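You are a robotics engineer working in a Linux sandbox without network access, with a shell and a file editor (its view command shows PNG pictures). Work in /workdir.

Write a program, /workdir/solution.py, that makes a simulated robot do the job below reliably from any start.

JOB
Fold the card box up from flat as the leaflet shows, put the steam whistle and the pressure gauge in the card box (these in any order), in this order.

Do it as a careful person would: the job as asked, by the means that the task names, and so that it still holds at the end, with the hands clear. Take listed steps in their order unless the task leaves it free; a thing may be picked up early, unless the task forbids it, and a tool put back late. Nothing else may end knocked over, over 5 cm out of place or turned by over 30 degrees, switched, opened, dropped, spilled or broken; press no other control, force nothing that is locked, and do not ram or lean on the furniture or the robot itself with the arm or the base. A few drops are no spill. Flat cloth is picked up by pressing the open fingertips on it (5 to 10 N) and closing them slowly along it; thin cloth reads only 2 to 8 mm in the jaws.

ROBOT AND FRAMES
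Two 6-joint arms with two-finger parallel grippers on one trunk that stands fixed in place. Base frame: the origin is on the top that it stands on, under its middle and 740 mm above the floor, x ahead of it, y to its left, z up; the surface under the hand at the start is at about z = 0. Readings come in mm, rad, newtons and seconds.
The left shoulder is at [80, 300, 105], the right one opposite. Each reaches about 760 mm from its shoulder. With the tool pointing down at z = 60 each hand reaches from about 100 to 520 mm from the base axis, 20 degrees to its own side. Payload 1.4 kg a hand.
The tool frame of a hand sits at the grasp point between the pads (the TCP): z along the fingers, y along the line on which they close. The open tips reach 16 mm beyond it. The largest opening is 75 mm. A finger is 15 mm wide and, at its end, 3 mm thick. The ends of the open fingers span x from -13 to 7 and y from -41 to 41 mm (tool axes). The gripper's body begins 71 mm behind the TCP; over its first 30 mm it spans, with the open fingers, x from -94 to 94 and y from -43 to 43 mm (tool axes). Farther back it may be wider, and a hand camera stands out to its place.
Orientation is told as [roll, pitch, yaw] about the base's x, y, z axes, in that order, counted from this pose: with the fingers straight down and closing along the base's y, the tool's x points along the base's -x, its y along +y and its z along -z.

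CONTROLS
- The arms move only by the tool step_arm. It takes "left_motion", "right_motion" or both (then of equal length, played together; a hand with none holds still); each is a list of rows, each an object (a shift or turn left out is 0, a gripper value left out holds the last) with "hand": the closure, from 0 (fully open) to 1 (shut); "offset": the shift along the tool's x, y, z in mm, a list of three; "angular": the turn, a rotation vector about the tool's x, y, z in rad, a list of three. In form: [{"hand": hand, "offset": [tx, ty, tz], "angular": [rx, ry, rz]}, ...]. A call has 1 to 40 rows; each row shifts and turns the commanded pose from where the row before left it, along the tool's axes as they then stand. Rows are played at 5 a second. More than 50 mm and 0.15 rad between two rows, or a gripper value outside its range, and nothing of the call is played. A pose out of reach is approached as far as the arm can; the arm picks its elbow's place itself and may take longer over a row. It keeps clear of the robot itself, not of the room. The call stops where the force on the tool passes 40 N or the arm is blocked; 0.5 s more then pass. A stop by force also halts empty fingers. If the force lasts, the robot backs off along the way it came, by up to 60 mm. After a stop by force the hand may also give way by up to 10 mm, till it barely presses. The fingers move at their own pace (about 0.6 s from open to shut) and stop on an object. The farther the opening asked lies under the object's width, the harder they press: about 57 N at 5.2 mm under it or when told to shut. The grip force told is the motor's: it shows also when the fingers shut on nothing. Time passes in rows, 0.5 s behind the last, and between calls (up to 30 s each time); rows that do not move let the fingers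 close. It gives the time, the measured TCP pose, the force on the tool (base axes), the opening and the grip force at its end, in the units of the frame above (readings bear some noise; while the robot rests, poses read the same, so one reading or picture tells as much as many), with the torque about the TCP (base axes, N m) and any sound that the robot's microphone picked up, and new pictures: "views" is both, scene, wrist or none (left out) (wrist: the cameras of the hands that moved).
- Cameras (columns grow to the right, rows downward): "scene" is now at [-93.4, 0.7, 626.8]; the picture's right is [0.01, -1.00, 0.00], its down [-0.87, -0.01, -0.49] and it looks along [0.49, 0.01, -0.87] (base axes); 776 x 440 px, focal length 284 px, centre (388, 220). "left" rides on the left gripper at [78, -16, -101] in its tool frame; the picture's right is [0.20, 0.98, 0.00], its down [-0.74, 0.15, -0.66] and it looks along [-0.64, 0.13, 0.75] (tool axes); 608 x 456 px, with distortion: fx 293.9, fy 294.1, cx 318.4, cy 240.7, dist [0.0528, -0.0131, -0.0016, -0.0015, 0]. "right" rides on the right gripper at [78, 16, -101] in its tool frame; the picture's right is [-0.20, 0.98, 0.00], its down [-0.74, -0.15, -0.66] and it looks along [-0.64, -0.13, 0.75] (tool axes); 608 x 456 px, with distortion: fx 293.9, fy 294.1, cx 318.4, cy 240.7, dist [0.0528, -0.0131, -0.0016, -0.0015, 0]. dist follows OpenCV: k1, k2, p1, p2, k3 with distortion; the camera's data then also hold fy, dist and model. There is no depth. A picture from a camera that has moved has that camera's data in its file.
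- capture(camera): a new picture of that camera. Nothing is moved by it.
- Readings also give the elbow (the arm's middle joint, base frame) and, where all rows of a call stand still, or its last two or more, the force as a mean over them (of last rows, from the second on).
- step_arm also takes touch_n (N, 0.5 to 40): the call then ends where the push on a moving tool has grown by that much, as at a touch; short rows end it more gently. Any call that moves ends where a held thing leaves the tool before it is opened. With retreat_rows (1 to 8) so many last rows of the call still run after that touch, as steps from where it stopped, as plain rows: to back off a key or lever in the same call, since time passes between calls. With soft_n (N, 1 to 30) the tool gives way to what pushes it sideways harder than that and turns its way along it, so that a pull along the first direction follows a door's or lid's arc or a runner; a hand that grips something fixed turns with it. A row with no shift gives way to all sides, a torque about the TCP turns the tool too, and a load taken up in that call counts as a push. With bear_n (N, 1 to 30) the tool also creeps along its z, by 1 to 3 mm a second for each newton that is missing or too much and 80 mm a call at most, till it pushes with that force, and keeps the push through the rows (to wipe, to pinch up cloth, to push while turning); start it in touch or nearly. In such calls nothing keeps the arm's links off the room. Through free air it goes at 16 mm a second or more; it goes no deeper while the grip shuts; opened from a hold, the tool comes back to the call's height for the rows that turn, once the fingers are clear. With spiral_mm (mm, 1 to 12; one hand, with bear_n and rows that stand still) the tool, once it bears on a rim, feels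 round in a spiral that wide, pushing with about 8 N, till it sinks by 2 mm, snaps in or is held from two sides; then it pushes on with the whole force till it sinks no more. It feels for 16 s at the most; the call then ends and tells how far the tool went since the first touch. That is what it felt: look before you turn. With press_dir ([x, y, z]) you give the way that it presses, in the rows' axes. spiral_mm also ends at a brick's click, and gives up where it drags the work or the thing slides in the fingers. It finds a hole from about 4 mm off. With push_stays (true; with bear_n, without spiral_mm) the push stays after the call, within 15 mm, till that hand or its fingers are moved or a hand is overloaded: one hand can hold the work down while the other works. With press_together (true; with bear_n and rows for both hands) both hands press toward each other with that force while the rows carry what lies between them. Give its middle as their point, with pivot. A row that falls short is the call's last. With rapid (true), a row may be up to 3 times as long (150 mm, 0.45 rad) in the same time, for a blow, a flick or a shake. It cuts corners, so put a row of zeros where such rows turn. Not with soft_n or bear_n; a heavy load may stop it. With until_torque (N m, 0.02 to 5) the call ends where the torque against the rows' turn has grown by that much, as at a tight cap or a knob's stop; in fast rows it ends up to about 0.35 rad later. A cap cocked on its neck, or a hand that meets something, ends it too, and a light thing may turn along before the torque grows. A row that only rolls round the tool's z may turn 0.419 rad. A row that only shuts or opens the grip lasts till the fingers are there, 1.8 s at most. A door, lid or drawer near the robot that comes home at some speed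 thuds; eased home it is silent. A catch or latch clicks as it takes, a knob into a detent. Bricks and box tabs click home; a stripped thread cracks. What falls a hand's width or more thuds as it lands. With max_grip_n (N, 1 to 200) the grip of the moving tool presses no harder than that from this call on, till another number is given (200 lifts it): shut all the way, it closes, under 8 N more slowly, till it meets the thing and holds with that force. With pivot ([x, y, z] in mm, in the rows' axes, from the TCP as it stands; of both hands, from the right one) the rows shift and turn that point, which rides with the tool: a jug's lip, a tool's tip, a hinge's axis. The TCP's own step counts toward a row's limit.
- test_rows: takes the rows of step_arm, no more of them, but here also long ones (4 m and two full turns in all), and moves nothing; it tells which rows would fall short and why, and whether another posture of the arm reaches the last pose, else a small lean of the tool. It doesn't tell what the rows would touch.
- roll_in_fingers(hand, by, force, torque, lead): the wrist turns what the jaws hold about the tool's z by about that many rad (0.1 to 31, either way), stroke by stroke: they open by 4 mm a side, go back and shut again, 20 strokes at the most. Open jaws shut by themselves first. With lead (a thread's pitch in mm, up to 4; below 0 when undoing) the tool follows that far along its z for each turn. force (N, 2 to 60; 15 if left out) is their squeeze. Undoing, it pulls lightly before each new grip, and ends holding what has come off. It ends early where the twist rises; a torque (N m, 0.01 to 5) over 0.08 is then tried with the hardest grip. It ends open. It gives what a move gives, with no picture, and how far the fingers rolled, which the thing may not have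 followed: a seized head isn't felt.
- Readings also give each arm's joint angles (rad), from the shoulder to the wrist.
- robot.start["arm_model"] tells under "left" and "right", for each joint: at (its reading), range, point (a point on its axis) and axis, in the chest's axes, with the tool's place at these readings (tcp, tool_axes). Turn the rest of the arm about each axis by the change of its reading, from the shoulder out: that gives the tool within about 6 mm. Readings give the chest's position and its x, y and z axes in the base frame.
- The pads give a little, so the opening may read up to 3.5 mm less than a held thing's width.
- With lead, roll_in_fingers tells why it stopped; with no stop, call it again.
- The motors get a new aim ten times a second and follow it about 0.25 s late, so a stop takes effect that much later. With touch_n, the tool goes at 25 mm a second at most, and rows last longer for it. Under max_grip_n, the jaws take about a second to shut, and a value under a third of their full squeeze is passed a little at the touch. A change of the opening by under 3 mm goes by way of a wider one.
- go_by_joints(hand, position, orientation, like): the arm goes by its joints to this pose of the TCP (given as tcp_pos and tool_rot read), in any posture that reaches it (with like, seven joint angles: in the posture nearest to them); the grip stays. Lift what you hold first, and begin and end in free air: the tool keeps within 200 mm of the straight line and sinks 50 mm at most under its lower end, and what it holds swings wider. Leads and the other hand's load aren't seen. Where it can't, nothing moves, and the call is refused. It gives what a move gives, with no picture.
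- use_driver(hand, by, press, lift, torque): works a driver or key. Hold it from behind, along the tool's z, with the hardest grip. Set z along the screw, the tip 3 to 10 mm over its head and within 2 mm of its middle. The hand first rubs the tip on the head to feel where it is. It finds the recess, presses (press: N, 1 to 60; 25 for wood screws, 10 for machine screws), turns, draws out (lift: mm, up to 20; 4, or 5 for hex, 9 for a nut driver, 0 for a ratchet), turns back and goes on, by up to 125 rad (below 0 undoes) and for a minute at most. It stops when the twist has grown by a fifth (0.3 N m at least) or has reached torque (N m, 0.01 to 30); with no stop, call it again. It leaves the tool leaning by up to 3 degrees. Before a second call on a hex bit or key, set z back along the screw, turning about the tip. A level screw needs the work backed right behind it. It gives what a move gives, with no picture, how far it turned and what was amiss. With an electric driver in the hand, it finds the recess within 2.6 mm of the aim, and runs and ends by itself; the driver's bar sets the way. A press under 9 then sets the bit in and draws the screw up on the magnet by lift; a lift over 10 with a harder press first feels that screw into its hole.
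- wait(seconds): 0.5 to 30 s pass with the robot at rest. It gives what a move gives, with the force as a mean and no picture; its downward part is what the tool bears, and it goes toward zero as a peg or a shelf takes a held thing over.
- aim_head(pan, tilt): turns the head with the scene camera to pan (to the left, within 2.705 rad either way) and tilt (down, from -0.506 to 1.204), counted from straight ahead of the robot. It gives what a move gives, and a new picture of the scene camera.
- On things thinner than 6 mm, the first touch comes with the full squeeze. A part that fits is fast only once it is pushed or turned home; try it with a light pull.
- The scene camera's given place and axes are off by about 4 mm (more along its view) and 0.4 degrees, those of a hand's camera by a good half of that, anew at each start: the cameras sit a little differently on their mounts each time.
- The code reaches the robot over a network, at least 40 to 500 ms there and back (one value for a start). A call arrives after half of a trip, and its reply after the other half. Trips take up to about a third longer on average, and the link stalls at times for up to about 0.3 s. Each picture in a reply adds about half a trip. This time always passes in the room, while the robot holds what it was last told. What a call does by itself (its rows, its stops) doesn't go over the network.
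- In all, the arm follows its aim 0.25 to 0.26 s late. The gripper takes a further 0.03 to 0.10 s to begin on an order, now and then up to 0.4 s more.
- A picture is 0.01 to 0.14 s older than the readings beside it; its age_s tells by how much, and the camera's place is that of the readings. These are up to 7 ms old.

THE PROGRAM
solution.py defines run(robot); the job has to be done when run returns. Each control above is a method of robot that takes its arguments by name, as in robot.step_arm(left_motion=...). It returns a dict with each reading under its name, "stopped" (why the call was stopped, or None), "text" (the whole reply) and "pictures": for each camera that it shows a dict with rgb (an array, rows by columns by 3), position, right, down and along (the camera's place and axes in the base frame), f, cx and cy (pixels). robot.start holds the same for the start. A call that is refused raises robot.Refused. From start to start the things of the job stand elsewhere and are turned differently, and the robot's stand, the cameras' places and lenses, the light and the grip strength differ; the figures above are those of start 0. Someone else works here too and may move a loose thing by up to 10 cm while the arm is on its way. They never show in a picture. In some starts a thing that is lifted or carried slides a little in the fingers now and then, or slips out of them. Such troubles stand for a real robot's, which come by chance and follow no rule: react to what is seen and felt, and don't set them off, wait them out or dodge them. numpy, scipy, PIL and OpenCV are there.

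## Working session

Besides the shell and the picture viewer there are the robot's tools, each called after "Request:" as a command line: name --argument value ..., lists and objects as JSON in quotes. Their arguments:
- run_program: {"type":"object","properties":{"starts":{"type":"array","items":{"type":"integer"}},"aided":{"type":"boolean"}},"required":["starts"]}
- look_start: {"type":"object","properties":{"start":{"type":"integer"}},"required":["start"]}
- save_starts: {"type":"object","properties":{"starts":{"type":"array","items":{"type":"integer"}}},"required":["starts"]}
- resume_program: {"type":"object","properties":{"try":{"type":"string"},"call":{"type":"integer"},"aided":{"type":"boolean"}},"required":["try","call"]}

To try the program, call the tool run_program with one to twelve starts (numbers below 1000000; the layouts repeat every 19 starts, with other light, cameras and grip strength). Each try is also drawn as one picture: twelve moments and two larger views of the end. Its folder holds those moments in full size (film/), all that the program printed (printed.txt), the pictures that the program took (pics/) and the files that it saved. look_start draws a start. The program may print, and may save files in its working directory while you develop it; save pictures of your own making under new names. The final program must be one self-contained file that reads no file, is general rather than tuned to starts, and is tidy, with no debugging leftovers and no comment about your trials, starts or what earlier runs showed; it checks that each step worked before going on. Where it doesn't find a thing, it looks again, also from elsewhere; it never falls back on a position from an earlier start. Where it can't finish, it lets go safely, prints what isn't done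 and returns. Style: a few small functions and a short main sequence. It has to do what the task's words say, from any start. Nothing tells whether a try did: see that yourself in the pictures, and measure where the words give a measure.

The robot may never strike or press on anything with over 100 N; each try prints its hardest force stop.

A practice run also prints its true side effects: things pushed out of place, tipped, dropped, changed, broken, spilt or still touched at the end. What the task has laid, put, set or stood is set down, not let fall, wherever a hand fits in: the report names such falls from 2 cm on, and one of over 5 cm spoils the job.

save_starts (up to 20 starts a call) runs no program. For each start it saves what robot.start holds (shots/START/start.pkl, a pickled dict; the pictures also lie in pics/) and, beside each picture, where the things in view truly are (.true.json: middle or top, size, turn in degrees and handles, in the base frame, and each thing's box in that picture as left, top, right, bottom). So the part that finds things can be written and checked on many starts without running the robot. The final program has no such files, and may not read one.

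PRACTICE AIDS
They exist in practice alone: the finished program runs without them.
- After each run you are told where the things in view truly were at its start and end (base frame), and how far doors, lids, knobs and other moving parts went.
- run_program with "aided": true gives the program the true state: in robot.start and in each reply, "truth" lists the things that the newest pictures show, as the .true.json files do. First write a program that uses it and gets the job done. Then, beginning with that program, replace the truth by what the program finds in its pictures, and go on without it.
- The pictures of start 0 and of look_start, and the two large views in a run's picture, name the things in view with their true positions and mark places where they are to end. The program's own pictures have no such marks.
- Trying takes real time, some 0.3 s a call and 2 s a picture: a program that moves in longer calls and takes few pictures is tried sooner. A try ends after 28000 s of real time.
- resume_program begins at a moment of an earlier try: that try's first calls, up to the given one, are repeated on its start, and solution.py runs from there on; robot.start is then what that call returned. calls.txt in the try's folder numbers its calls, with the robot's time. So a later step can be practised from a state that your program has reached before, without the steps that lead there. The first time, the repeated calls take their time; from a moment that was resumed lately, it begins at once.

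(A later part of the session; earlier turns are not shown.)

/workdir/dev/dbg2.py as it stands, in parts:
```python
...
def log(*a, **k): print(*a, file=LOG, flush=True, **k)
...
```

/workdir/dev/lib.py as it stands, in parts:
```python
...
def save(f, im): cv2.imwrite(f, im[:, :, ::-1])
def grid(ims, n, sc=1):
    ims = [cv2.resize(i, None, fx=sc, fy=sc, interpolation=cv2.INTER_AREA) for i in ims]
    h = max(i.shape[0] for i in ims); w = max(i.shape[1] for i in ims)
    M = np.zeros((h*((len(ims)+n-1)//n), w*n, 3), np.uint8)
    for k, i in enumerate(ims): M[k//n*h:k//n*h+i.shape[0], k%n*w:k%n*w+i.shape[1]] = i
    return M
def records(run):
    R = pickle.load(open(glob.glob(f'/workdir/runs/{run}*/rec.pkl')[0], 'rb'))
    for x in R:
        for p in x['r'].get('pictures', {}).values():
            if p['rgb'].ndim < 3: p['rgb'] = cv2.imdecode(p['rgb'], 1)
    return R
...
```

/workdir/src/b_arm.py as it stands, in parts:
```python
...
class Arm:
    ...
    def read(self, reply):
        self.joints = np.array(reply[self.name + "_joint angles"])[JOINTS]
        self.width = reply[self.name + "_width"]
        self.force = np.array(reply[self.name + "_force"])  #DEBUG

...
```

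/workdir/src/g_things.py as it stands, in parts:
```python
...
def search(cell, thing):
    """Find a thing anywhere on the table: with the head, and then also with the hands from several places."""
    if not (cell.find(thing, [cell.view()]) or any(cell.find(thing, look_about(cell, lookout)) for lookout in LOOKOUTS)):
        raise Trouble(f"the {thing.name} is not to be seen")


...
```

```bash
cd /workdir; cat src/f_fold.py
```

```text
# ---------------------------------------------------------------- folding
# Poses are given in the box's frame. Every stroke gives the folds that it expects to have left.

INNER, OUTER = -1, 1             # the two fingers, as they stand to a crease
END_SHAPES = [(0, 0, 0), (0, 7, 7), (18, 7, 10), (35, 8, 13), (52, 30, 40), (52, 50, 66), (90, 80, 100)]


def set_after(bend):
    """The angle that a crease springs back to."""
    return max(0.0, 0.6 * (bend - 15))


def end_folds(side, angles):
    return {(part, side): angle for part, angle in zip(("outer", "top", "inner"), angles)}


def park(cell, *sides):
    for side in sides:
        cell.withdraw(side)
        cell.travel({side: Pose((300, 290 * side, 110), attitude(-30 * side, 10), cell.arms[side].gap)}, loosely=True)


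def holding(side, along):
    """Shut fingers on the floor, leaning away from the other hand."""
    return Pose((-6, side * along, THICK), attitude(0, 10, -20 * side))


def slide(cell):
    """Press both hands on the card and slide it toward the work place, turning it by 35 degrees at most."""
    here, target = cell.world.state[BOX].copy(), cell.work_place
    swing = np.clip(target[2] - here[2], -0.6, 0.6)
    middle, back = vec(np.clip(target[0] + 10 - here[0], -25, 25), 0, THICK), turn(-UP * (here[2] + swing / 2))

    def hands(place, height=0.0, press=0.0):
        frame = turn(UP * place[2]), vec(*place[:2], height)
        if max(map(cell.world.fold, EARS)) > 30:
            poses = {side: holding(side, 45).within(*frame) for side in NAME}
        else:
            poses = {side: Pose(frame[0] @ back @ (middle + (0, 98 * side, 0)) + frame[1], attitude(-80 * side, 22)) for side in NAME}
        return {side: pose.moved(force=-press * UP) for side, pose in poses.items()}

    def lead(stages, **options):
        cell.move({side: [stage[side] for stage in stages] for side in NAME}, **options)

    cell.travel(hands(here, 80), 80)
    cell.look(LEFT, RIGHT, None)
    lead([hands(cell.world.state[BOX], 15)])
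    cell.look(LEFT, RIGHT)
    here = cell.world.state[BOX].copy()
    there = vec(*target[:2], here[2] + swing)
    lead([hands(here), hands(here, 0, 7)], step=6, rest=0)
    cell.world.state[BOX] = there
    cell.world.doubt(BOX, vec(8, 8, 0.05))
    lead([hands(place, 0, 7) for place in np.linspace(here, there, 5)], step=12)
    ahead, way = hands(there, 0, 7), {side: hands(there)[side].tip - hands(here)[side].tip for side in NAME}
    goal = {side: hands(there)[side].tip + way[side] * min(1, 7 / (np.linalg.norm(way[side]) + 0.1)) for side in NAME}
    for _ in range(4):
        short = {side: (goal[side] - cell.actual(side).tip) * (1, 1, 0) for side in NAME}
        if max(np.linalg.norm(rest) for rest in short.values()) < 2.5:
            break
        ahead = {side: ahead[side].moved(short[side]) for side in NAME}
        lead([ahead], step=8)
    lead([hands(there, 0, 5), hands(there), hands(there, 80)], step=20)
    cell.look(LEFT, RIGHT, None)
    note(cell, "free slid")


def misplaced(cell, tolerance):
    return (np.abs(cell.world.state[BOX] - cell.work_place) > tolerance).any()


def put_in_place(cell):
    for _ in range(6):
        if not misplaced(cell, (10, 25, 0.07)):
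            break
        try:
            slide(cell)
        except Trouble:
            note(cell, "trouble")
            recover(cell, RIGHT)
    park(cell, LEFT, RIGHT)


def hold_down(cell, side):
    """Press the floor on the table with one hand."""
    spot = holding(side, 45 if cell.world.fold(("outer", side)) > 25 else 55)
    cell.travel({side: cell.at_box(spot.moved(vec(0, 20 * side, 80)))}, 83)
    cell.look(side)
    cell.go(side, [spot.moved(10 * UP), spot, spot.moved(force=-21 * UP)], step=12)
    cell.holder = side


def recover(cell, side, shapes=()):
    """Take both hands off the box and see how it stands."""
    cell.withdraw(side)
    cell.withdraw(-side)
    cell.world.doubt(BOX, vec(10, 10, 0.05))
    try:
        cell.look(LEFT, RIGHT, None, outcomes=[{}, *shapes])
    except Trouble:
        note(cell, "trouble")
        park(cell, side, -side)
        with contextlib.suppress(Trouble):
            cell.look(LEFT, RIGHT, None, outcomes=[{}, *shapes])
    note(cell, "free recovered")


def work(cell, side, aim, done, stroke, shapes, tries=4, held=True):
    """Repeat a hand's stroke till its aim is seen to be reached, the other hand holding the box."""
    for _ in range(tries):
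        if done():
            return
        try:
            if misplaced(cell, (40, 50, 0.2)):
                park(cell, side, -side)
                put_in_place(cell)
            if held and cell.holder != -side:
                park(cell, *([-side, side] if cell.holder == side else []))
                hold_down(cell, -side)
            expected = stroke()
            cell.world.doubt(BOX, vec(3, 3, 0.025) * (1 if held else 2))
            cell.look(side, None, outcomes=[expected, *shapes])
            note(cell, "free " + aim[:12])
        except Trouble:
            note(cell, "trouble")
            recover(cell, side, shapes)
    if not done():
        raise Trouble(f"{aim} would not fold")


class Crease:
    """A level crease of the box, and poses of a hand whose fingers close across it."""

    def __init__(self, side, point, out, heading, flap, clear):
        self.side, self.point, self.out, self.heading = side, vec(*point), vec(*out), heading
        self.flap, self.clear = flap, clear

    def pose(self, inset, lean, span, pitch, press=0.0, gap=None):
        """The inner finger's tip on the card inside the crease, the tips leaning outward by lean and span apart."""
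        tool = turn(np.cross(self.out, UP) * np.radians(lean)) @ attitude(self.heading, np.interp(lean, (0, 40), (min(pitch, 6), pitch)))
        offset = (self.out * np.cos(np.radians(lean)) + UP * np.sin(np.radians(lean))) * span / 2
        return Pose(self.point - inset * self.out + offset, tool, span if gap is None else gap, -press * UP, np.cross(offset, press * UP))


def take_edge(cell, crease, angle, pitch, inset, span):
    """Come down across a crease and shut the fingers till the outer one has the flap's edge."""
    side, wide = crease.side, crease.pose(inset, -3, span + 9, pitch)
    cell.go(side, [wide.moved(crease.clear * UP), wide.moved(14 * UP)])
    cell.look(side)
    cell.go(side, wide.moved(4 * UP), step=5)
    cell.settle(side)
    if angle < 15:
        cell.look(side)
    cell.go(side, [wide, wide.moved(force=-12 * UP), crease.pose(inset, -3, span, pitch, 12, 0)], step=4, rest=6, max_grip_n=3)


def fork(cell, crease, angle, lean, pitch, inset):
    """One finger holds the card down inside a crease; the other takes the flap's edge and rolls it up.

    A flap that already stands steeply slides in between the fingers and is laid over further.
    Gives the angle that the flap was bent to.
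    """
    side, arm = crease.side, cell.arms[crease.side]
    press, grip = (28, 16) if angle < 15 else (18, 12)
    span = inset + crease.flap * np.cos(np.radians(angle + 3)) + THICK / 2 * np.sin(np.radians(angle))

    def pose(lean, span, press=0.0, gap=None, inset=inset):
        return crease.pose(inset, lean, span, pitch, press, gap)

    take_edge(cell, crease, angle, pitch, inset, span)
    firm = pose(-3, arm.width, press, 0)
    cell.go(side, firm.moved(torque=firm.torque / 3), max_grip_n=6, rest=0)
    cell.go(side, firm.moved(torque=firm.torque / 3), max_grip_n=grip, rest=2)
    for parts in np.array_split(np.linspace(-3, lean, 5)[1:], 1 if angle < 15 else 4):
        slid, held = np.clip((span - arm.width - 15) / 3, 0, 6), arm.width
        cell.go(side, [pose(part, held - 1 - (part - parts[0]) / 7, np.interp(part, (15, 40), (press, 12)), 0, inset - slid)
                       for part in parts], step=14, rest=0, max_grip_n=grip)
    note(cell, f"rolled {lean}", side)
    if angle < 20 and arm.width < span - 20:
        cell.withdraw(side, crease.clear + 10, arm.width + 20)
        return angle
    for part in (lean, lean + 6):
        pinched = pose(part, max(arm.width - 4, 3), 10, 0, 4 if arm.width < 25 else inset)
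        if angle < 20 or arm.width > (38 if part == lean else 25) or cell.reach(side, [cell.at_box(pinched)])[1] > 2:
            break
        cell.go(side, pinched, step=6, rest=1, max_grip_n=22)
        lean = part
    held = arm.width
    if held < 25:
        cell.go(side, [pose(part, held, 8, 0, 4) for part in (lean - 15, lean - 30, 0)]
                + [pose(0, 30, 0, None, 8), pose(0, 40, 0, None, 12).moved(65 * UP)], step=15, max_grip_n=10)
        return 90 + lean - 1.2 * held
    cell.go(side, [pose(lean, span, 10) for span in np.arange(held + 4, held + 18, 4)]
            + [pose(lean, held + 16), pose(lean / 2, 70).moved(20 * UP), pose(0, 70).moved(crease.clear * UP)], step=15)
    return angle + 1.2 * (lean + 3)


def come_over(cell, side, pose):
    """Bring a hand to a pose above the box, clear of its flaps, unless it is about there."""
    here = cell.to_box(cell.meant(side))
    if np.hypot(*(here.tip - pose.tip)[:2]) > 40 or abs(wrap(heading_of(here.tool) - heading_of(pose.tool), 360)) > 30:
        cell.travel({side: cell.at_box(pose)}, pose.tip[2])


def raise_wall(cell, wall):
    hinge, angle = ("wall", wall), cell.world.fold(("wall", wall))
    crease = Crease(RIGHT, (wall * HALF_WIDTH, 0, THICK), (wall, 0, 0), 90, WALL_EDGE - HALF_WIDTH, 45)
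    come_over(cell, RIGHT, crease.pose(0, 0, 70, 10).moved(72 * UP))
    bend = fork(cell, crease, angle, 30 if angle < 3 else 40, 6 if wall == FAR else 25, 13 if angle < 15 else 10)
    return {hinge: max(angle, set_after(bend))}


def lift_end(cell, side):
    """Bend the tip of an end flap off the table, so that a finger can get under it."""
    middle, hinges = (TOP_CREASE + INNER_CREASE) / 2, (("top", side), ("inner", side))
    crease = Crease(side, (0, side * middle, THICK), (0, side, 0), 0, INNER_EDGE - middle, 62)
    come_over(cell, side, crease.pose(-20, 0, 70, 10).moved(87 * UP))
    bend = fork(cell, crease, sum(map(cell.world.fold, hinges)), 34, 5, 9)
    return {hinge: max(cell.world.fold(hinge), bend / 8) for hinge in hinges}


def against(frame, panel, point, tool, way):
    """The pose in which shut fingers that come along a way just touch a panel's outer face near a point of it."""
    rotation, origin = frame
    tip, rim = rotation @ point + origin, (finger_rims(0) - TIP) @ tool.T
    for _ in range(3):
        local = (tip + rim - origin) @ rotation
        local = local[beyond(SHAPE[panel][3], local) < 1]
        if len(local):
            tip = tip - way * local[:, 2].max() / (way @ rotation[:, 2])
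    return Pose(tip, tool)


def behind_wall(wall, side, angle, back=0.0, push=0.0):
    """The shut fingers on a long wall's outer face."""
    hinge = "wall", wall
    frame = panel_frames({hinge: angle})[hinge]
    way = frame[0][:, 2]
    tool = turn(np.radians([0, wall * np.interp(angle, (70, 130), (20, 0)), 0])) @ attitude(-90 * side, 12)
    point = vec(wall * (HALF_WIDTH + np.interp(angle, (50, 90, 135), (36, 32, 38))), 62 * side, 0)
    return against(frame, hinge, point, tool, way).moved(-back * way, force=push * way)


def lay_down(cell, wall, side):
    """Press a long wall over on the floor, so that it springs back to upright."""
    hinge = "wall", wall
    cell.travel({side: cell.at_box(behind_wall(wall, side, cell.world.fold(hinge), 12).moved(50 * UP))}, 70)
    cell.look(side)
    start = cell.world.fold(hinge)
    cell.go(side, behind_wall(wall, side, start, 12), step=15, rest=0)
    cell.go(side, [behind_wall(wall, side, angle, 0, np.interp(angle, (70, 132), (0, 7))) for angle in np.linspace(start, 132, 6)], step=6)
    fix = np.zeros(3)
    for reached, angle, push in ((135, 142, 12), (142, 150, 18), (150, 158, 26)):
        fix[:2] += 0.6 * (behind_wall(wall, side, reached).tip - cell.to_box(cell.actual(side)).tip)[:2]
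        cell.go(side, behind_wall(wall, side, angle, 0, push).moved(fix), step=4, rest=2)
    note(cell, "laid", side)
    clear = behind_wall(wall, side, 85, 10)
    cell.go(side, [behind_wall(wall, side, angle, 0, push) for angle, push in ((145, 10), (130, 6), (115, 3), (100, 0), (85, 0))]
            + [clear, clear.moved(50 * UP)], step=10)
    return {hinge: 88, **{("ear", wall, end): -30 for end in NAME}}


def straighten(cell, wall, side):
    """Nudge a long wall that has sagged outward back to upright."""
    hinge = "wall", wall
    start = min(cell.world.fold(hinge), 85)
    clear = behind_wall(wall, side, start, 12)
    cell.go(side, [Pose((0, 170 * side, 125), attitude(-45 * side, 10)), clear.moved(55 * UP)])
    cell.look(side)
    cell.go(side, clear, step=15, rest=0)
    cell.go(side, [behind_wall(wall, side, start), behind_wall(wall, side, 97, 0, 2)], step=5, rest=3)
    cell.go(side, [clear, clear.moved(55 * UP)], step=15)
    cell.look(side, outcomes=[{hinge: 89}])
    note(cell, "free straight")


def fold_ear(cell, hinge, bend=163.0):
    """Sweep an ear inward with the shut fingers, past the angle that it is to keep."""
    _, wall, side = hinge

    def behind(angle, back=0.0):
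        frame = panel_frames({("wall", wall): cell.world.fold(("wall", wall)), hinge: angle})[hinge]
        way = frame[0][:, 2] * (1, 1, 0) / np.linalg.norm(frame[0][:2, 2])
        point = vec(wall * (HALF_WIDTH + 13), side * (EAR_CREASE + np.interp(angle, (-30, 0, 45, 100), (36, 42, 42, 37))), 0)
        heading = side * (np.clip(105 - angle, 0, 45) if wall == NEAR else np.interp(angle, (15, 90, 120), (-75, 0, 35)))
        tilt = np.interp(angle, (40, 90, 140), (-8, -2, 5) if wall == NEAR else (4, -10, -33))
        tool = turn(np.radians([-12 * side * np.clip(angle / 40, 0, 1), tilt, 0])) @ attitude(heading)
        return against(frame, hinge, point, tool, way).moved(-back * way, force=way * np.interp(angle, (110, 160), (0, 1)))

    cell.go(side, behind(cell.world.fold(hinge), 14).moved(55 * UP))
    cell.look(side)
    start, rest = cell.world.fold(hinge), set_after(bend) - 3
    cell.go(side, [behind(start, 14).moved(45 * UP), behind(start, 14)], step=15, rest=0)
    cell.go(side, [behind(angle) for angle in np.linspace(start, bend, 14)], step=9, rest=3)
    cell.go(side, [behind(angle) for angle in np.arange(bend, rest, -15)] + [behind(rest, 6), behind(rest, 6).moved(55 * UP)], step=12)
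    return {hinge: rest}


def at_end(side, out, height, lean, span, press=0.0, push=0.0, gap=None, finger=OUTER):
    """One fingertip at a distance out from an end's crease, the tips leaning toward the box."""
    across = vec(0, side * np.cos(np.radians(lean)), -np.sin(np.radians(lean)))
    tip = vec(np.interp(out, (0, 100), (-8, 12)), side * (HALF_LENGTH + out), height) - finger * across * span / 2
    return Pose(tip, attitude(0, 0, -side * lean), span if gap is None else gap, (0, -side * push, -press))


def raise_end(cell, side):
    """Slide the lower finger under an end flap and swing the flap up."""
    def pose(out, height, lean=50, press=0.0):
        return at_end(side, out, height, lean, 36, press)

    cell.go(side, [Pose((0, 200 * side, 80), attitude(0, 10), 36), pose(115, 55, 20), pose(115, 20)])
    cell.look(side)
    cell.go(side, [pose(112, 2), pose(112, 2, press=3)], step=6)
    cell.go(side, pose(92, 2, press=2), step=5)
    cell.go(side, [pose(88, 14), pose(80, 36), pose(64, 60), pose(40, 78, 45), pose(8, 86, 40), pose(-14, 80, 40), pose(-30, 68, 40)], step=12)
    cell.go(side, [pose(-10, 80, 40), pose(20, 76, 45), pose(50, 62), pose(85, 45), pose(115, 40)], step=20)
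    return end_folds(side, (35, 8, 13))


def roll_over(cell, side):
    """Stand the outer wall up with one finger and roll the inner wall over it and down with the other."""
    pose = functools.partial(at_end, side)
    push = 5 if cell.world.fold(("top", side)) + cell.world.fold(("inner", side)) > 60 else 1
    cell.go(side, [Pose((10, 200 * side, 125), attitude(0, 10)), pose(125, 50, 52, 28)])
    cell.look(side)
    cell.go(side, [pose(125, 22, 52, 28), pose(85, 22, 52, 28), pose(54, 36, 54, 40), pose(20, 36, 54, 52)], step=15, rest=0, max_grip_n=200)
    cell.go(side, pose(2, 33, 45, 46, 2, push), step=8, rest=2)
    cell.go(side, [pose(2, 27, 27, 44, 5, push), pose(2, 23, 11, 37, 5, 1)], step=8)
    note(cell, "over", side)
    cell.go(side, pose(2, 9, 0, 35, 2), step=6)
    note(cell, "low", side)
    cell.go(side, [pose(2, 8, -1, 28), pose(2, 9, -2, 22), pose(2, 11, -3, 16)], step=8, rest=2)


def tuck(cell, side):
    """Pinch the double wall and drag the inner one down till its tabs click. Gives how far off the wall was felt."""
    pose, shift = functools.partial(at_end, side), np.zeros(3)

    def inner(out, height, press=0.0, push=0.0):
        return pose(out, height, -4, 18, press, -push, finger=INNER).moved(shift)

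    for grip, press, wipe in ((10, 24, 8), (6, 18, 12), (15, 30, 10), (8, 24, 14)):
        cell.go(side, pose(2, 13, -5, 10, gap=0).moved(shift), step=8, rest=6, max_grip_n=22)
        note(cell, "seat", side)
        shift[1] = cell.to_box(cell.actual(side)).tip[1] - side * EAR_CREASE
        if not cell.clicks:
            cell.go(side, pose(2, 12, -5, 10, 2, gap=0).moved(shift), rest=3, max_grip_n=grip)
            cell.go(side, pose(2, 4, -5, 10, press, gap=0).moved(shift), step=4, rest=3, max_grip_n=grip)
            note(cell, f"drag {grip}", side)
        if not cell.clicks:
            cell.go(side, [inner(-10, 10), inner(-10, 19), inner(-8, 19, 0, wipe), inner(-8, 6, wipe, wipe)], step=4, rest=2, max_grip_n=200)
            note(cell, f"wipe {wipe}", side)
        if cell.clicks:
            break
        cell.go(side, [inner(-10, 7), inner(-10, 14)], step=6)
    return shift


def press_home(cell, side, shift):
    """Press down on the top of a double wall, over its inner crease."""
    for along in (87, 90):
        spot = Pose(shift + (-8, side * along, 52), attitude(-25 * side))
        cell.go(side, [spot.moved(25 * UP, gap=cell.arms[side].gap), spot.moved(15 * UP), spot.moved(6 * UP)], step=10, rest=3)
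        cell.settle(side)
        cell.go(side, spot.moved(force=-8 * UP), step=4, rest=2)
        spot.tip[2] = cell.to_box(cell.actual(side)).tip[2]
        note(cell, "top", side)
        if spot.tip[2] > 45:
            cell.go(side, spot.moved(force=-29 * UP), step=4, rest=3)
        note(cell, "home", side)
        missed = cell.to_box(cell.actual(side)).tip[2] < 43
        cell.go(side, [spot, spot.moved(35 * UP)], step=10)
        if not missed:
            break


def close_end(cell, side):
    for wall in (NEAR, FAR):
        if cell.world.fold(("wall", wall)) < 88.5:
            straighten(cell, wall, side)
    cell.clicks = 0
    roll_over(cell, side)
    shift = tuck(cell, side)
    poses = (2, 9, 0, 10, 0, 0, cell.arms[side].gap), (8, 10, 0, 22), (14, 12, 0, 36), (28, 14, 10, 62), (34, 80, 10, 70)
    cell.go(side, [at_end(side, *pose).moved(shift) for pose in poses], step=10, max_grip_n=200)
    if cell.clicks:
        press_home(cell, side, shift)
    return end_folds(side, (90, 86, 94) if cell.clicks else (52, 50, 64))


def stand_walls(cell):
    fold, side = cell.world.fold, RIGHT
    for wall in (FAR, NEAR):
        hinge = "wall", wall
        work(cell, side, "a long wall", lambda: fold(hinge) > 45, lambda: raise_wall(cell, wall),
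             [{hinge: angle} for angle in range(0, 90, 17)], 14, held=False)
    park(cell, side)
    put_in_place(cell)
    for wall in (FAR, NEAR):
        hinge = "wall", wall
        work(cell, side, "a long wall", lambda: fold(hinge) > 83, lambda: lay_down(cell, wall, side),
             [{hinge: angle, **{("ear", wall, end): ears for end in NAME}} for angle, ears in ((50, 0), (70, 0), (70, -25), (85, -10))])


def ready_end(cell, side):
    """Lift an end flap's tip and fold the two ears of that end in."""
    fold = cell.world.fold
    work(cell, side, "an end flap", lambda: fold(("top", side)) + fold(("inner", side)) > 7, lambda: lift_end(cell, side),
         [end_folds(side, shape) for shape in END_SHAPES[:3]], 8)
    for wall in (NEAR, FAR):
        hinge = "ear", wall, side
        work(cell, side, "an ear", lambda: fold(hinge) > 72, lambda: fold_ear(cell, hinge),
             [{hinge: angle} for angle in (-35, -5, 25, 55, 85)])


def finish_end(cell, side):
    fold, shapes, cell.clicks = cell.world.fold, [end_folds(side, shape) for shape in END_SHAPES], 0
    work(cell, side, "an end wall", lambda: fold(("outer", side)) > 22, lambda: raise_end(cell, side), shapes)
    work(cell, side, "an inner wall", lambda: cell.clicks and fold(("outer", side)) > 82, lambda: close_end(cell, side), shapes, 5)


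def fold_box(cell):
    put_in_place(cell)
    stand_walls(cell)
    mark(cell, "walls")
    for side in (RIGHT, LEFT):
        ready_end(cell, side)
    mark(cell, "ears")
    for side in (LEFT, RIGHT):
        finish_end(cell, side)
    park(cell, RIGHT, LEFT)
    mark(cell, "folded")
```

```bash
cd /workdir; cat src/g_things.py; cat dev/dbg2.py dev/mk.sh dev/s.sh dev/t.sh dev/lib.py
```

```text
# ---------------------------------------------------------------- the whistle and the gauge

LOOKOUTS = [(280, 260, 85), (330, 300, 10), (260, 330, -60), (200, 200, 60)]     # x, y and heading of the left hand
INSIDE = vec(HALF_WIDTH, 87)


def look_about(cell, lookout):
    x, y, heading = lookout
    cell.travel({side: Pose((x, y * side, 135), attitude(heading * side, -5), OPENING) for side in NAME}, 110, loosely=True)
    return [cell.view(side) for side in (LEFT, RIGHT, None)]


def search(cell, thing):
    """Find a thing anywhere on the table: with the head, and then also with the hands from several places."""
    if not (cell.find(thing, [cell.view()]) or any(cell.find(thing, look_about(cell, lookout)) for lookout in LOOKOUTS)):
        raise Trouble(f"the {thing.name} is not to be seen")


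def survey(cell):
    """Find the blank, the two things, and what stands around the free table."""
    cell.take(cell.robot.aim_head(pan=0.0, tilt=1.05))
    views = [cell.view(side) for side in (LEFT, RIGHT, None)][-1:]
    for lookout in LOOKOUTS:
        views += look_about(cell, lookout)
        if cell.find_box(views[-1:]):
            break
    else:
        raise Trouble("the card box is not to be seen")
    for view in views:
        if not view.arm:
            cell.table.add(view.camera, sort_colours(view, panel_hulls(cell.world.panels())))
    ahead = cell.table.room([(262, y) for y in range(-150, 151, 25)]).min()
    cell.work_place[0] -= np.clip(145 - ahead, 0, 12)
    for thing in cell.things:
        if not cell.find(thing, views):
            search(cell, thing)
    note(cell, f"free surveyed {cell.work_place[0]:.0f}")


def room(cell, points, thing):
    """How near points come to the things around the table, the card's standing panels, and the other thing."""
    gaps = [cell.table.room(points).min()] + [other.distance(points) for other in cell.things if other is not thing]
    for panel, (rotation, origin) in cell.world.panels().items():
        if rotation[2, 2] < 0.9:
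            local = (points - origin) @ rotation
            gaps.append(np.maximum(beyond(SHAPE[panel][3], local), np.abs(local[:, 2] - THICK / 2) - THICK / 2).min())
    return min(gaps)


def at_place(grip, place, height):
    return grip.within(turn(UP * place[2]), vec(*place[:2], height))


def awkwardness(cell, side, pose, thing):
    """A cost for holding a thing in a pose: for want of room, of reach, and of play in the joints."""
    arm = cell.arms[side]
    path, miss = cell.reach(side, [pose.moved(65 * UP), pose], arm.home)
    play = np.minimum(path - arm.range[:, 0], arm.range[:, 1] - path).min()
    points = np.concatenate([finger_rims(pose.gap), *hand_hulls(pose.gap)])
    gap = room(cell, (points - TIP) @ pose.tool.T + pose.tip, thing)
    return 8 * miss + np.interp(gap, (-40, 0, 8, 25), (200, 30, 6, 0)) + np.interp(play, (0, 0.35), (10, 0)) + 2 * abs(path[-1][-1])


def plan(cell, thing, places, attempt):
    """The hand, the grip and the place among the (cost, place) choices that suit each other best."""
    grips = [Pose(vec(0, 0, 2) + (attitude(heading, pitch) @ TIP) * (1, 1, 0), attitude(heading, pitch), gap)
             for heading in thing.headings for pitch in (0, 15, -12, 28) for gap in (OPENING, thing.width + 14)]
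    picks = sorted(((awkwardness(cell, side, at_place(grip, thing.place, thing.base), thing) + 15 * (1 + grip.tool[2, 2]) ** 0.5
                     + 6 * (grip.gap < OPENING), side, grip) for side in NAME for grip in grips), key=lambda pick: pick[0])
    plans = sorted(((first + second + awkwardness(cell, side, at_place(grip.moved(gap=thing.width + 8), place, THICK), thing),
                     side, grip, place) for first, side, grip in picks[:8] for second, place in sorted(places, key=lambda p: p[0])[:14]),
                   key=lambda option: option[0])
    cost, *choice = plans[3 * (attempt // 3)]
    note(cell, f"plan {cost:.0f} {NAME[choice[0]]} h{heading_of(choice[1].tool):.0f} p{np.degrees(np.arccos(-choice[1].tool[2, 2])):.0f} g{choice[1].gap:.0f} {choice[2].round(1)}")
    if cost > 150:
        raise Trouble(f"no hand can get at the {thing.name}")
    return choice


def come_above(cell, side, thing, grip):
    """Bring the open hand over a thing, looking at it ever closer. Gives the pose that takes it."""
    planned = thing.place.copy()
    for height in (85, 45, 45):
        before = thing.place
        place = vec(*before[:2], planned[2] + wrap(before[2] - planned[2], thing.period))
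        if height > 50:
            cell.travel({side: at_place(grip.moved(gap=OPENING), place, thing.base + height)})
        else:
            cell.move({side: at_place(grip, place, thing.base + height)})
        if not cell.find(thing, [cell.view(side)], 130 if height > 50 else 40):
            raise Trouble(f"the {thing.name} is gone")
        swing = wrap(thing.place[2] - planned[2], thing.period)
        if np.hypot(*(thing.place - planned)[:2]) > 45 or abs(swing) > 0.35:
            raise Moved
        if height < 50 and np.hypot(*(thing.place - before)[:2]) < 6:
            break
    return at_place(grip, vec(*thing.place[:2], planned[2] + swing), thing.base)


def feel_down(cell, side, pose):
    """Lower a hand to a pose and on till it is held up. Gives by how much it then stands above the pose."""
    cell.move({side: pose.moved(12 * UP)}, step=12)
    cell.settle(side, 1.5)
    for depth in (6, 11, 16, 21):
        cell.move({side: pose.moved(-depth * UP)}, step=5, rest=2)
        height = cell.actual(side).tip[2] - pose.tip[2]
        if height + depth > 6:
            break
    note(cell, f"felt {height:.1f} at {depth}", side)
    return height


def pick_up(cell, side, thing, grip):
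    arm, pose = cell.arms[side], come_above(cell, side, thing, grip)
    height = feel_down(cell, side, pose.moved(-2 * UP))
    if height > 13:
        raise Trouble(f"a finger came down on the {thing.name}")
    cell.world.touch(arm, THICK * lies_inside(cell, thing))
    pose = cell.meant(side)
    pose.tip[2] = cell.actual(side).tip[2] + 2
    cell.move({side: [pose, pose.moved(gap=0)]}, step=6, rest=7, max_grip_n=45)
    note(cell, "gripped", side)
    if abs(arm.width - thing.width) > 6:
        raise Trouble(f"the fingers missed the {thing.name}")
    cell.carrier = side
    cell.move({side: pose.moved(25 * UP, gap=0)}, step=10)


def set_down(cell, side, thing, grip, place, floor):
    """Lower the thing that a hand holds till it rests at a place, and let go."""
    arm, pose = cell.arms[side], at_place(grip.moved(gap=0), place, floor)
    cell.move({side: pose.moved(45 * UP)}, step=15)
    cell.settle(side, 1.5)
    if feel_down(cell, side, pose) > 16:
        raise Trouble(f"the {thing.name} came down on something")
    pose = cell.meant(side)
    pose.tip[2], pose.gap, cell.carrier = cell.actual(side).tip[2] - 1, arm.width + 12, None
    thing.place, thing.base = place, floor
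    cell.move({side: [pose.moved(gap=0), pose, pose, pose, pose.moved(25 * UP), pose.moved(70 * UP)]}, step=10, max_grip_n=200)
    cell.move({side: cell.meant(side).moved(gap=OPENING)}, rest=3)
    note(cell, "set down", side)


def let_go(cell, side):
    """Draw a hand back; what it still holds is first lowered till it rests."""
    arm = cell.arms[side]
    if cell.carrier == side and arm.width > 15:
        with contextlib.suppress(Trouble):
            here = cell.actual(side).moved(gap=0)
            for height in np.arange(here.tip[2], -15, -8):
                cell.move({side: here.moved((height - here.tip[2]) * UP)}, step=8, rest=2)
                if cell.actual(side).tip[2] > height + 10:
                    break
    cell.carrier = None
    cell.move({side: cell.actual(side).moved(gap=min(OPENING, arm.width + 12))}, rest=4, loosely=True, max_grip_n=200)
    cell.withdraw(side, 90, arm.width + 3)


def carry(cell, thing, places, into_box, attempt):
    """Pick a thing up and set it down at the best of the places, which move along with the box if they are in it."""
    side, grip, place = plan(cell, thing, places, attempt)
    rotation, origin = cell.world.frame()
    in_box = vec(*((vec(*place[:2], 0) - origin) @ rotation)[:2], place[2] - cell.world.state[2])
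    if cell.meant(-side).tip[1] * -side < 240:
        park(cell, -side)
    try:
        pick_up(cell, side, thing, grip)
        height = 70 if into_box else 42
        cell.travel({side: at_place(grip.moved(gap=0), place, height)}, height, 42, 22)
        note(cell, "carried", side)
        if abs(cell.arms[side].width - thing.width) > 8:
            raise Trouble(f"the {thing.name} slipped out")
        if into_box:
            with contextlib.suppress(Moved):
                cell.look(side, None)
            place = from_box(cell, in_box)
            cell.move({side: at_place(grip.moved(gap=0), place, height)})
        set_down(cell, side, thing, grip, place, THICK * into_box)
    except Trouble:
        note(cell, "trouble")
        let_go(cell, side)
        raise
    return side


def relocate(cell, thing, done, places, into_box):
    """Move a thing till it is seen to lie as it should."""
    for attempt in range(7):
        if done(cell, thing):
            return
        try:
            side = carry(cell, thing, places(cell, thing), into_box, attempt)
            if into_box:
                cell.look(side, None)
            if cell.find(thing, [cell.view(side), cell.view()], 40):
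                continue
        except Moved:
            continue
        except Trouble:
            note(cell, "trouble")
        park(cell, LEFT, RIGHT)
        with contextlib.suppress(Moved):
            cell.look(None)
        thing.base = 0.0
        search(cell, thing)
    if not done(cell, thing):
        raise Trouble(f"the {thing.name} would not go to its place")


def from_box(cell, place):
    rotation, origin = cell.world.frame()
    return vec(*(rotation @ vec(*place[:2], 0) + origin)[:2], place[2] + cell.world.state[2])


def extent(thing, box_place, place=None):
    """How far out the points of a thing lie, across and along a box."""
    return np.abs((np.concatenate(thing.hulls(place)) - (*box_place[:2], 0)) @ turn(UP * box_place[2]))[:, :2]


def lies_inside(cell, thing):
    return bool((extent(thing, cell.world.state[BOX]) < INSIDE + 4).all())


def out_of_the_way(cell, thing, place=None, margin=0.0):
    """Whether a thing lies clear of the blank's way to the work place, and of the hands' work there."""
    stages = [(stage, (118, 205)) for stage in np.linspace(cell.world.state[BOX], cell.work_place, 6)] + [(cell.work_place, (135, 255))]
    return not any((extent(thing, stage, place) < np.add(half, margin)).all(1).any() for stage, half in stages)


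def free_places(cell, thing):
    """Spots beside the work, with what speaks against each."""
    places = [vec(x, side * y, np.radians(yaw)) for side in NAME for x in (240, 320, 400) for y in (340, 400, 460) for yaw in range(0, 360, 45)]
    return [(np.interp(room(cell, np.concatenate(thing.hulls(place)), thing), (10, 60, 90), (200, 15, 0))
             + np.hypot(*(place - thing.place)[:2]) / 20 + abs(place[0] - 320) / 20, place)
            for place in places if out_of_the_way(cell, thing, place, 25)]


def box_places(cell, thing):
    """Spots in the box, with what speaks against each: the long thing goes along a wall."""
    if thing.size > 50:
        spots = [(x, 0, yaw) for x in (26, -26) for yaw in (0, 180)]
    else:
        spots = [(x, y, yaw + half) for x in (-25, 25) for y in (0, 25, -25) for yaw in (25, -25) for half in (0, 180)]
    places = [from_box(cell, vec(x, y, np.radians(yaw))) for x, y, yaw in spots]
    return [(np.interp(room(cell, np.concatenate(thing.hulls(place)), thing), (-10, 0, 8), (200, 40, 0)) + 4 * (spot[0] < 0)
             + abs(spot[1]) / 10, place) for spot, place in zip(spots, places)]


def clear_table(cell):
    for thing in cell.things:
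        relocate(cell, thing, out_of_the_way, free_places, False)
    mark(cell, "cleared")


def pack(cell):
    for thing in cell.things:
        if not cell.find(thing, [cell.view()], 130):
            search(cell, thing)
        relocate(cell, thing, lies_inside, box_places, True)
        mark(cell, "packed")


# ---------------------------------------------------------------- the job

def run(robot):
    cell = Cell(robot)
    steps = [("finding the things", survey), ("making room", clear_table), ("folding the box", fold_box),
             ("putting the whistle and the gauge in", pack)]
    try:
        while steps:
            steps[0][1](cell)
            steps.pop(0)
    except (Trouble, robot.Refused) as trouble:
        print(f"Stopped: {trouble}. Not done: " + ", ".join(name for name, _ in steps))
    with contextlib.suppress(Trouble, robot.Refused):
        park(cell, *sorted(NAME, key=lambda side: side == cell.holder))


import pickle, copy, sys, traceback
LOG = open('log.txt', 'w'); REC = []; CHEAT = True
def log(*a, **k): print(*a, file=LOG, flush=True, **k)
def fmt(a, n=1): return '(' + ','.join(f'{x:.{n}f}' for x in a) + ')'
def truths(c):
    if c.reply.get('truth'): c.T = {t['name']: t for t in c.reply['truth']}
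    return {t['name']: t for t in c.reply.get('truth', []) or []}
def true_state(c):
    T = truths(c); out = {}
    if 'card box' in T: c.flip = 1 if np.cos(np.radians(T['card box']['yaw'] + 90) - c.world.state[2]) > 0 else -1
    f = getattr(c, 'flip', 1); S = {-f: 'front', f: 'back'}; E = {f: 'left', -f: 'right'}
    for h in HINGES:
        n = {'wall': lambda: f'{S[h[1]]} wall', 'ear': lambda: f'{E[h[2]]} {S[h[1]]} ear', 'outer': lambda: f'{E[h[1]]} outer wall', 'top': lambda: f'{E[h[1]]} wall top', 'inner': lambda: f'{E[h[1]]} inner wall'}[h[0]]()
        if 'card box ' + n in T: out[h] = T['card box ' + n]['now']
    return out, T.get('card box')
def short(h): return {'wall': lambda: 'NF'[h[1] > 0], 'ear': lambda: 'e' + 'nf'[h[1] > 0] + 'rl'[h[2] > 0]}.get(h[0], lambda: h[0][0] + 'rl'[h[1] > 0])()
def note(c, tag, *sides):
    if tag == 'trouble': tag = 'TROUBLE ' + repr(sys.exc_info()[1])[:70] + ' ' + '>'.join(f.name for f in traceback.extract_tb(sys.exc_info()[2])[1:4])
    r = c.reply; t = f"[{tag}] {r['clock']:.0f}s #{getattr(c, 'calls', 0)}"; R = c.world.frame()[0]
    for s in sides:
        a, m = c.to_box(c.actual(s)), c.to_box(c.meant(s))
        t += f" | {NAME[s][0]} {fmt(a.tip, 0)} e{fmt(a.tip - m.tip, 0)} F{fmt(R.T @ c.arms[s].force, 0)} w={a.gap:.0f}"
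    f, b = true_state(c)
    t += ' | ' + ' '.join(f'{short(h)}={v:.0f}' for h, v in f.items() if abs(v) > 1.5)
    if b: t += f" box={int(b['centre'][0])},{int(b['centre'][1])},{int(b['centre'][2])},{b['yaw']:.0f},{b['tilt']}"
    for n, k in (('steam whistle', 'W'), ('pressure gauge', 'G')):
        x = truths(c).get(n)
        if x: t += f" {k}={x['centre'][0]:.0f},{x['centre'][1]:.0f},{x['centre'][2]:.0f},{x['yaw']:.0f},{x['tilt']}"
    if tag.startswith('free'):
        if f: t += ' ERR ' + ' '.join(f'{short(h)}:{c.world.fold(h) - v:+.0f}' for h, v in f.items() if abs(c.world.fold(h) - v) > 5) + (' ' + fmt(c.world.state[:2] - b['centre'][:2], 0) if b and np.hypot(*(c.world.state[:2] - b['centre'][:2])) > 12 else '')
        else: t += ' ' + ' '.join(f'{short(h)}={c.world.fold(h):.0f}' for h in HINGES if abs(c.world.fold(h)) > 1.5) + f' box={c.world.state[0]:.0f},{c.world.state[1]:.0f},{np.degrees(c.world.state[2]):.0f}'
    log(t)
def mark(c, tag): log('MARK', tag, c.calls, f"{c.reply['clock']:.0f}s")
class Spy:
    def __init__(s, robot): s.robot = robot; s.start = robot.start; s.cell = None; s.Refused = robot.Refused
    def __getattr__(s, name):
        def call(**kw):
            r = getattr(s.robot, name)(**kw); c = s.cell
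            c.calls = getattr(c, 'calls', 0) + 1
            if r.get('heard'): log('  SOUND', r['heard'])
            if 'truth' in r and name == 'capture': c.reply = dict(c.reply, truth=r['truth'])
            REC.append(dict(name=name, n=c.calls, r={k: dict((m, dict(p, rgb=cv2.imencode('.jpg', p['rgb'], [1, 97])[1])) for m, p in v.items()) if k == 'pictures' else v for k, v in r.items()},
                            arms={k: copy.deepcopy(vars(a)) for k, a in c.arms.items()}, state=c.world.state.copy(), cover=c.world.cover.copy(), true=true_state(c),
                            things=[(copy.copy(t.place), t.base) for t in c.things]))
            return r
        return call
_init, _run, _update = Cell.__init__, run, World.update
def init(c, robot): _init(c, robot); robot.cell = c; c.world.cell = c; c.calls = 0
def update(w, views, outcomes=({},)):
    ok = _update(w, views, outcomes); c = w.cell; REC[-1].setdefault('updates', []).append((len(views), outcomes, ok))
    best = max(w.trials, key=lambda t: t[0])
    if not ok: log(f'  unsound #{c.calls}', len(views), [(round(t[0]), t[4], t[5], round(t[6])) for t in w.trials])
    f, b = true_state(c)
    if ok and CHEAT:
        for h, v in f.items():
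            if abs(v - w.fold(h)) > (25 if h[0] in ('ear', 'top', 'inner') else 12):
                log(f'  CHEAT #{c.calls} {short(h)} est {w.fold(h):.0f} true {v:.0f}', [round(t[0]) for t in w.trials]); w.assume(FOLDS.start + HINGES.index(h), v, 3)
    return ok
Cell.__init__, World.update = init, update
def run(robot):
    spy = Spy(robot)
    try: _run(spy); spy.cell.view(); note(spy.cell, 'free END')
    except Exception as e: log('EXC', repr(e), [(f.name, f.lineno) for f in traceback.extract_tb(e.__traceback__)])
    finally: pickle.dump(REC, open('rec.pkl', 'wb'))
# usage: mk.sh [extra dev file]
cd /workdir; cat src/[a-y]_*.py dev/dbg2.py ${1:+dev/$1.py} > solution.py; python3 -m py_compile solution.py; python3 -m pyflakes solution.py 2>/dev/null | head
# usage: s.sh RUN [width]  : summary of troubles
cd /workdir; date; for r in runs/$1*; do echo $r $(head -2 $r/printed.txt); grep -E 'TROUBLE|EXC|CHEAT|unsound|END' $r/log.txt | sed 's/ | .*//; s/Trouble(//; s/stopped in row//; s/the force on the tool passed/F>/' | cut -c1-${2:-130} | head -${3:-14}; done
# usage: t.sh RUN : the tucks, compact
cd /workdir; for r in runs/$1*; do echo; echo -n $r; python3 - $r/log.txt <<'P2'
import sys,re
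for l in open(sys.argv[1]):
    m=re.match(r'\[(over|low|seat|drag \d+|wipe \d+|top|home|STOP[^\]]*)\].*?\| ([lr]) \(([^)]*)\) e\(([^)]*)\) F\(([^)]*)\) w=(\d+)',l)
    if 'SOUND' in l: print(' CLICK' if 'click' in l else ' '+l.strip(),end='')
    if not m: continue
    t,s=m[1],m[2]; g=lambda k:(re.search(' '+k+s+r'=(-?\d+)',l) or [0,'0'])[1]
    if t=='over': print('\n '+s,end='')
    if t.startswith('STOP'): t='STOP'
    if t=='STOP' and int(g('o'))<30: continue
    F=m[5].split(','); z=m[3].split(',')[2]
    print(f" {t.replace(' ','')[:1]+t[5:] if t[:4] in('drag','wipe') else t}:{g('t')}/{g('i')}"+(f"(z{z},F{F[1].lstrip('-')},{F[2]})" if t[:4] in('drag','wipe','home') else ''),end='')
P2
done; echo
import glob, pickle, json, time, os
for _f in sorted(glob.glob('/workdir/src/*.py')): exec(compile(open(_f).read(), _f, 'exec'))
np.set_printoptions(precision=2, suppress=True, linewidth=220)
def start(s): return pickle.load(open(f'/workdir/shots/{s}/start.pkl', 'rb'))
def save(f, im): cv2.imwrite(f, im[:, :, ::-1])
def grid(ims, n, sc=1):
    ims = [cv2.resize(i, None, fx=sc, fy=sc, interpolation=cv2.INTER_AREA) for i in ims]
    h = max(i.shape[0] for i in ims); w = max(i.shape[1] for i in ims)
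    M = np.zeros((h*((len(ims)+n-1)//n), w*n, 3), np.uint8)
    for k, i in enumerate(ims): M[k//n*h:k//n*h+i.shape[0], k%n*w:k%n*w+i.shape[1]] = i
    return M
def records(run):
    R = pickle.load(open(glob.glob(f'/workdir/runs/{run}*/rec.pkl')[0], 'rb'))
    for x in R:
        for p in x['r'].get('pictures', {}).values():
            if p['rgb'].ndim < 3: p['rgb'] = cv2.imdecode(p['rgb'], 1)
    return R
def truth(s, cam='scene'):
    T = json.load(open(sorted(glob.glob(f'/workdir/shots/{s}/pics/*{cam}*.true.json'))[0])); return {t['name']: t for t in (T if isinstance(T, list) else T['things'])}
def looks(run):
    """Groups of captures in a recorded run: (cell as it stood, views, true folds, true box, call number)."""
    R = records(run); s = int(run.split('start')[1]); out = []; group = []
    for x in R + [dict(name='end')]:
        if x['name'] == 'capture' and not any(list(x['r']['pictures']) == list(g['r']['pictures']) for g in group): group.append(x); continue
        if group:
            g = group[0]; arms = {k: Arm.__new__(Arm) for k in NAME}
            for k in NAME: vars(arms[k]).update(g['arms'][k])
            w = World(arms); w.state, w.cover = g['state'].copy(), g['cover'].copy()
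            views = [View(w, p, {'left': arms[LEFT], 'right': arms[RIGHT]}.get(k)) for y in group for k, p in y['r']['pictures'].items()]
            f = {}
            for y in group: f.update(y['true'][0])
            out.append((w, views, f, group[-1]['true'][1], g['n']))
        group = [x] if x['name'] == 'capture' else []
    return out
def overlay(w, view, state):
    p, arm = view.picture, view.arm; cam = w.camera(p, arm, state); im = p['rgb'].copy()
    px, nm, rims, J = w.edges_in_view(cam, arm, state)
    if len(px):
        off, good = find_edges(view.image, px, nm, rims, np.full(len(px), 2.5))
        for q, o, g, c in zip(px, off.T, good.T, view.clear(px)):
            if c: cv2.circle(im, tuple(q.round().astype(int)), 1, (0, 255, 255) if g[0] and abs(o[0]) < 1.3 else (255, 255, 0) if g[1] and abs(o[1]) < 1.8 else (255, 0, 0), -1)
    return im
def short(h): return {'wall': lambda: 'NF'[h[1] > 0], 'ear': lambda: 'e' + 'nf'[h[1] > 0] + 'rl'[h[2] > 0]}.get(h[0], lambda: h[0][0] + 'rl'[h[1] > 0])()
```

```bash
cd /workdir; ls runs | tail -8; for s in 1 11; do grep -nE 'MARK|find|plan|TROUBLE|unsound|set down' runs/045_start$s/log.txt | sed -n '/folded/,$p' | cut -c1-150 | sed 's/ | .*W=/ W=/' | head -24; done
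```

```text
043_start13
043_start3
043_start9
045_start1
045_start11
045_start16
045_start4
045_start7
108:MARK folded 450 940s
109:[find istle [0.71] [318. 343.] 88] 940s #451 W=325,340,14,
110:[plan 24 left h-90 p0 g75 [ 2.756e+02 -7.400e+00 -1.000e-01]] 940s #451 | N=89 F=90 enl=90 enr=90 efr=90 ol=89 tl=93 il=86 or=89 tr=88 ir=91 box=2
111:[find istle [0.91] [315. 346.] 90] 946s #453 W=325,340,14,89,0 G=307,-39
112:[find istle [0.91] [315. 345.] 90] 950s #455 W=325,340,14,89,0 G=307,-39
117:[set down] 986s #473 W=285
118:[find istle [0.13, 0.24] [279.  -4.] -4] 986s #477 W=285,-6,17,-5
119:[find istle [0.46] [279.   1.] 174] 996s #481 W=285,-6,17,-5,0 G=
120:[find istle [0.1, 0.09, 0.56] [280.  -1.] 354] 1004s #485 W=285,-6,17,-5,0 G=307,-394
121:MARK packed 485 1004s
122:[find gauge [0.68] [ 298. -401.] 144] 1004s #486 W=285,-6,17,-5,0 G=307,-394,12,142,0
123:[plan 27 right h130 p0 g75 [225.9  -4.5   3.5]] 1004s #486 W=285,-6,17,-5,0 G=307,-39
124:[find gauge [0.88] [ 291. -404.] 142] 1017s #488 W=285,-6,17,-5,0 G=307,-394,12,142,0
125:[find gauge [0.87] [ 292. -403.] 142] 1020s #490 W=285,-6,17,-5,0 G=307,-394,12,142,0
129:  unsound #499 2 [(-881, np.int64(166), np.int64(112), 1320)]
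130:  unsound #499 2 [(-898, np.int64(143), np.int64(107), 1277)]
131:[find_box 0.27 [ 2.52e+02 -8.00e+00 -6.00e-02]] 1040s #499 W=285,-6,17,-
132:[TROUBLE Trouble('the box cannot be made out') look] 1040s #499 W=285,-6
133:[TROUBLE Trouble('the box cannot be made out') carry>look] 1063s #511 W=
134:[find gauge [0.31] [221.  -9.] 254] 1072s #515 W=284,-6,17,-5,0 G=221,-1
135:[find gauge [0.05, 0.05, 0.3] [220.  -9.] 258] 1080s #519 W=284,-6,17,-5,0 G=221,-1,1
136:[find gauge [0.03, 0.02, 0.29] [221.  -8.] 240] 1091s #523 W=284,-6,17,-5,0 G=221,-1,
137:[find gauge [0.05, 0.05, 0.33] [221.  -8.] 258] 1101s #527 W=284,
138:[find gauge [0.05, 0.04, 0.29] [221.  -9.] 268] 1113s #531 W=284,-6,17,-5,0 G=2
81:MARK folded 391 705s
82:[find istle [0.45] [ 328. -343.] 86] 705s #392 W=321,-341,14,87,0 G=
83:[find istle [0.46] [ 328. -343.] 86] 705s #393 W=321,-341,14,87,0 G=
84:[find istle [0.09, 0.47, 0.35] [ 324. -345.] 86] 713s #397 W=321,-341,14,87,0 G=29
85:[find istle [0.09, 0.67, 0.58] [ 325. -344.] 88] 723s #401 W=321,-341,14,87,0 G=29
86:[plan 26 right h-90 p0 g75 [293.3  -1.    3.1]] 723s #401 W=321,-341,14,87,0 G=293
87:[find istle [0.76] [ 327. -346.] 86] 733s #403 W=321,-341,14,87,0 G=293,293,12,81,
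88:[find istle [0.86] [ 326. -345.] 86] 736s #405 W=321,-341,14,87,0 G=293,293,12,81,
93:[set down] 767s #423 W=293
94:[find istle [0.66, 0.31] [297.  -5.] 178] 767s #427 W=293,-5,17,179,0 G=293
95:MARK packed 427 767s
96:[find gauge [0.67] [289. 295.] 82] 767s #428 W=293,-5,17,179,0 G=293,293,12
97:[plan 18 left h-50 p0 g75 [243.2   0.    0.4]] 767s #428 W=293,-5,17,179,0 
98:[find gauge [0.84] [289. 299.] 80] 779s #431 W=293,-5,17,179,0 G=293,293,12
99:[find gauge [0.82] [291. 300.] 82] 782s #433 W=293,-5,17,179,0 G=293,293,12
104:[set down] 816s #455 | l (-25,2,77) e(0,2,0) F(-0,-1,-0) w=75 | N=89 F=89 enl=90 efl=90 enr=90 ol=89 tl=93 il=86 or=89 tr=91 ir=88 box=264,1,1,89,
105:[find gauge [0.63, 0.33] [245.   2.] 18] 816s #459 W=293,-5,
106:MARK packed 459 816s
```

```bash
cd /workdir; cat > /tmp/v1.py <<'E'
exec(open('/workdir/dev/lib.py').read())
ims=[]
for s in (1,7,11,16):
    R=records(f'045_start{s}/')  if False else records(f'045_start{s}' if s!=1 else '045_start1/..//045_start1')
    caps=[x for x in R if x['name']=='capture']
    L=open(f'/workdir/runs/045_start{s}/log.txt').read().split('\n')
    import re
    ns=[int(re.search(r'#(\d+)',l)[1]) for l in L if l.startswith('[set down]')]
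    n=ns[-1]
    sel=[x for x in caps if x['n']>n][:2]
    for x in sel:
        k,p=list(x['r']['pictures'].items())[0]
        print(s,x['n'],k)
        im=p['rgb']
        if k=='scene': im=cv2.resize(im[150:330,268:508],None,fx=2.53,fy=2.53,interpolation=cv2.INTER_CUBIC)
        ims.append(im)
save('/tmp/a.png',grid(ims,4,0.8))
E
python3 /tmp/v1.py
```

```text
7 441 left
7 442 scene
11 456 left
11 457 scene
16 466 left
16 467 scene
```

```bash
cd /workdir; python3 - <<'E'
import re
s=open('dev/lib.py').read()
s=s.replace("glob.glob(f'/workdir/runs/{run}*/rec.pkl')[0]","(glob.glob(f'/workdir/runs/{run}/rec.pkl') or glob.glob(f'/workdir/runs/{run}*/rec.pkl'))[0]")
open('dev/lib.py','w').write(s)
E
cat > /tmp/v1.py <<'E'
exec(open('/workdir/dev/lib.py').read())
ims=[]
for s in (1,7,11,16):
    R=records(f'045_start{s}')
    caps=[x for x in R if x['name']=='capture']
    L=open(f'/workdir/runs/045_start{s}/log.txt').read().split('\n')
    ns=[int(re.search(r'#(\d+)',l)[1]) for l in L if l.startswith('[set down]')]
    n=ns[-1]
    sel=[x for x in caps if x['n']>n][:2]
    if s==1: sel=[x for x in caps if x['n']>=498][:2]
    for x in sel:
        k,p=list(x['r']['pictures'].items())[0]
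        print(s,x['n'],k)
        im=p['rgb']
        if k=='scene': im=cv2.resize(im[150:330,268:508],None,fx=2.53,fy=2.53,interpolation=cv2.INTER_CUBIC)
        ims.append(im)
save('/tmp/a.png',grid(ims,4,0.8))
E
python3 /tmp/v1.py
```

```text
1 498 right
1 499 scene
7 441 left
7 442 scene
11 456 left
11 457 scene
16 466 left
16 467 scene
```

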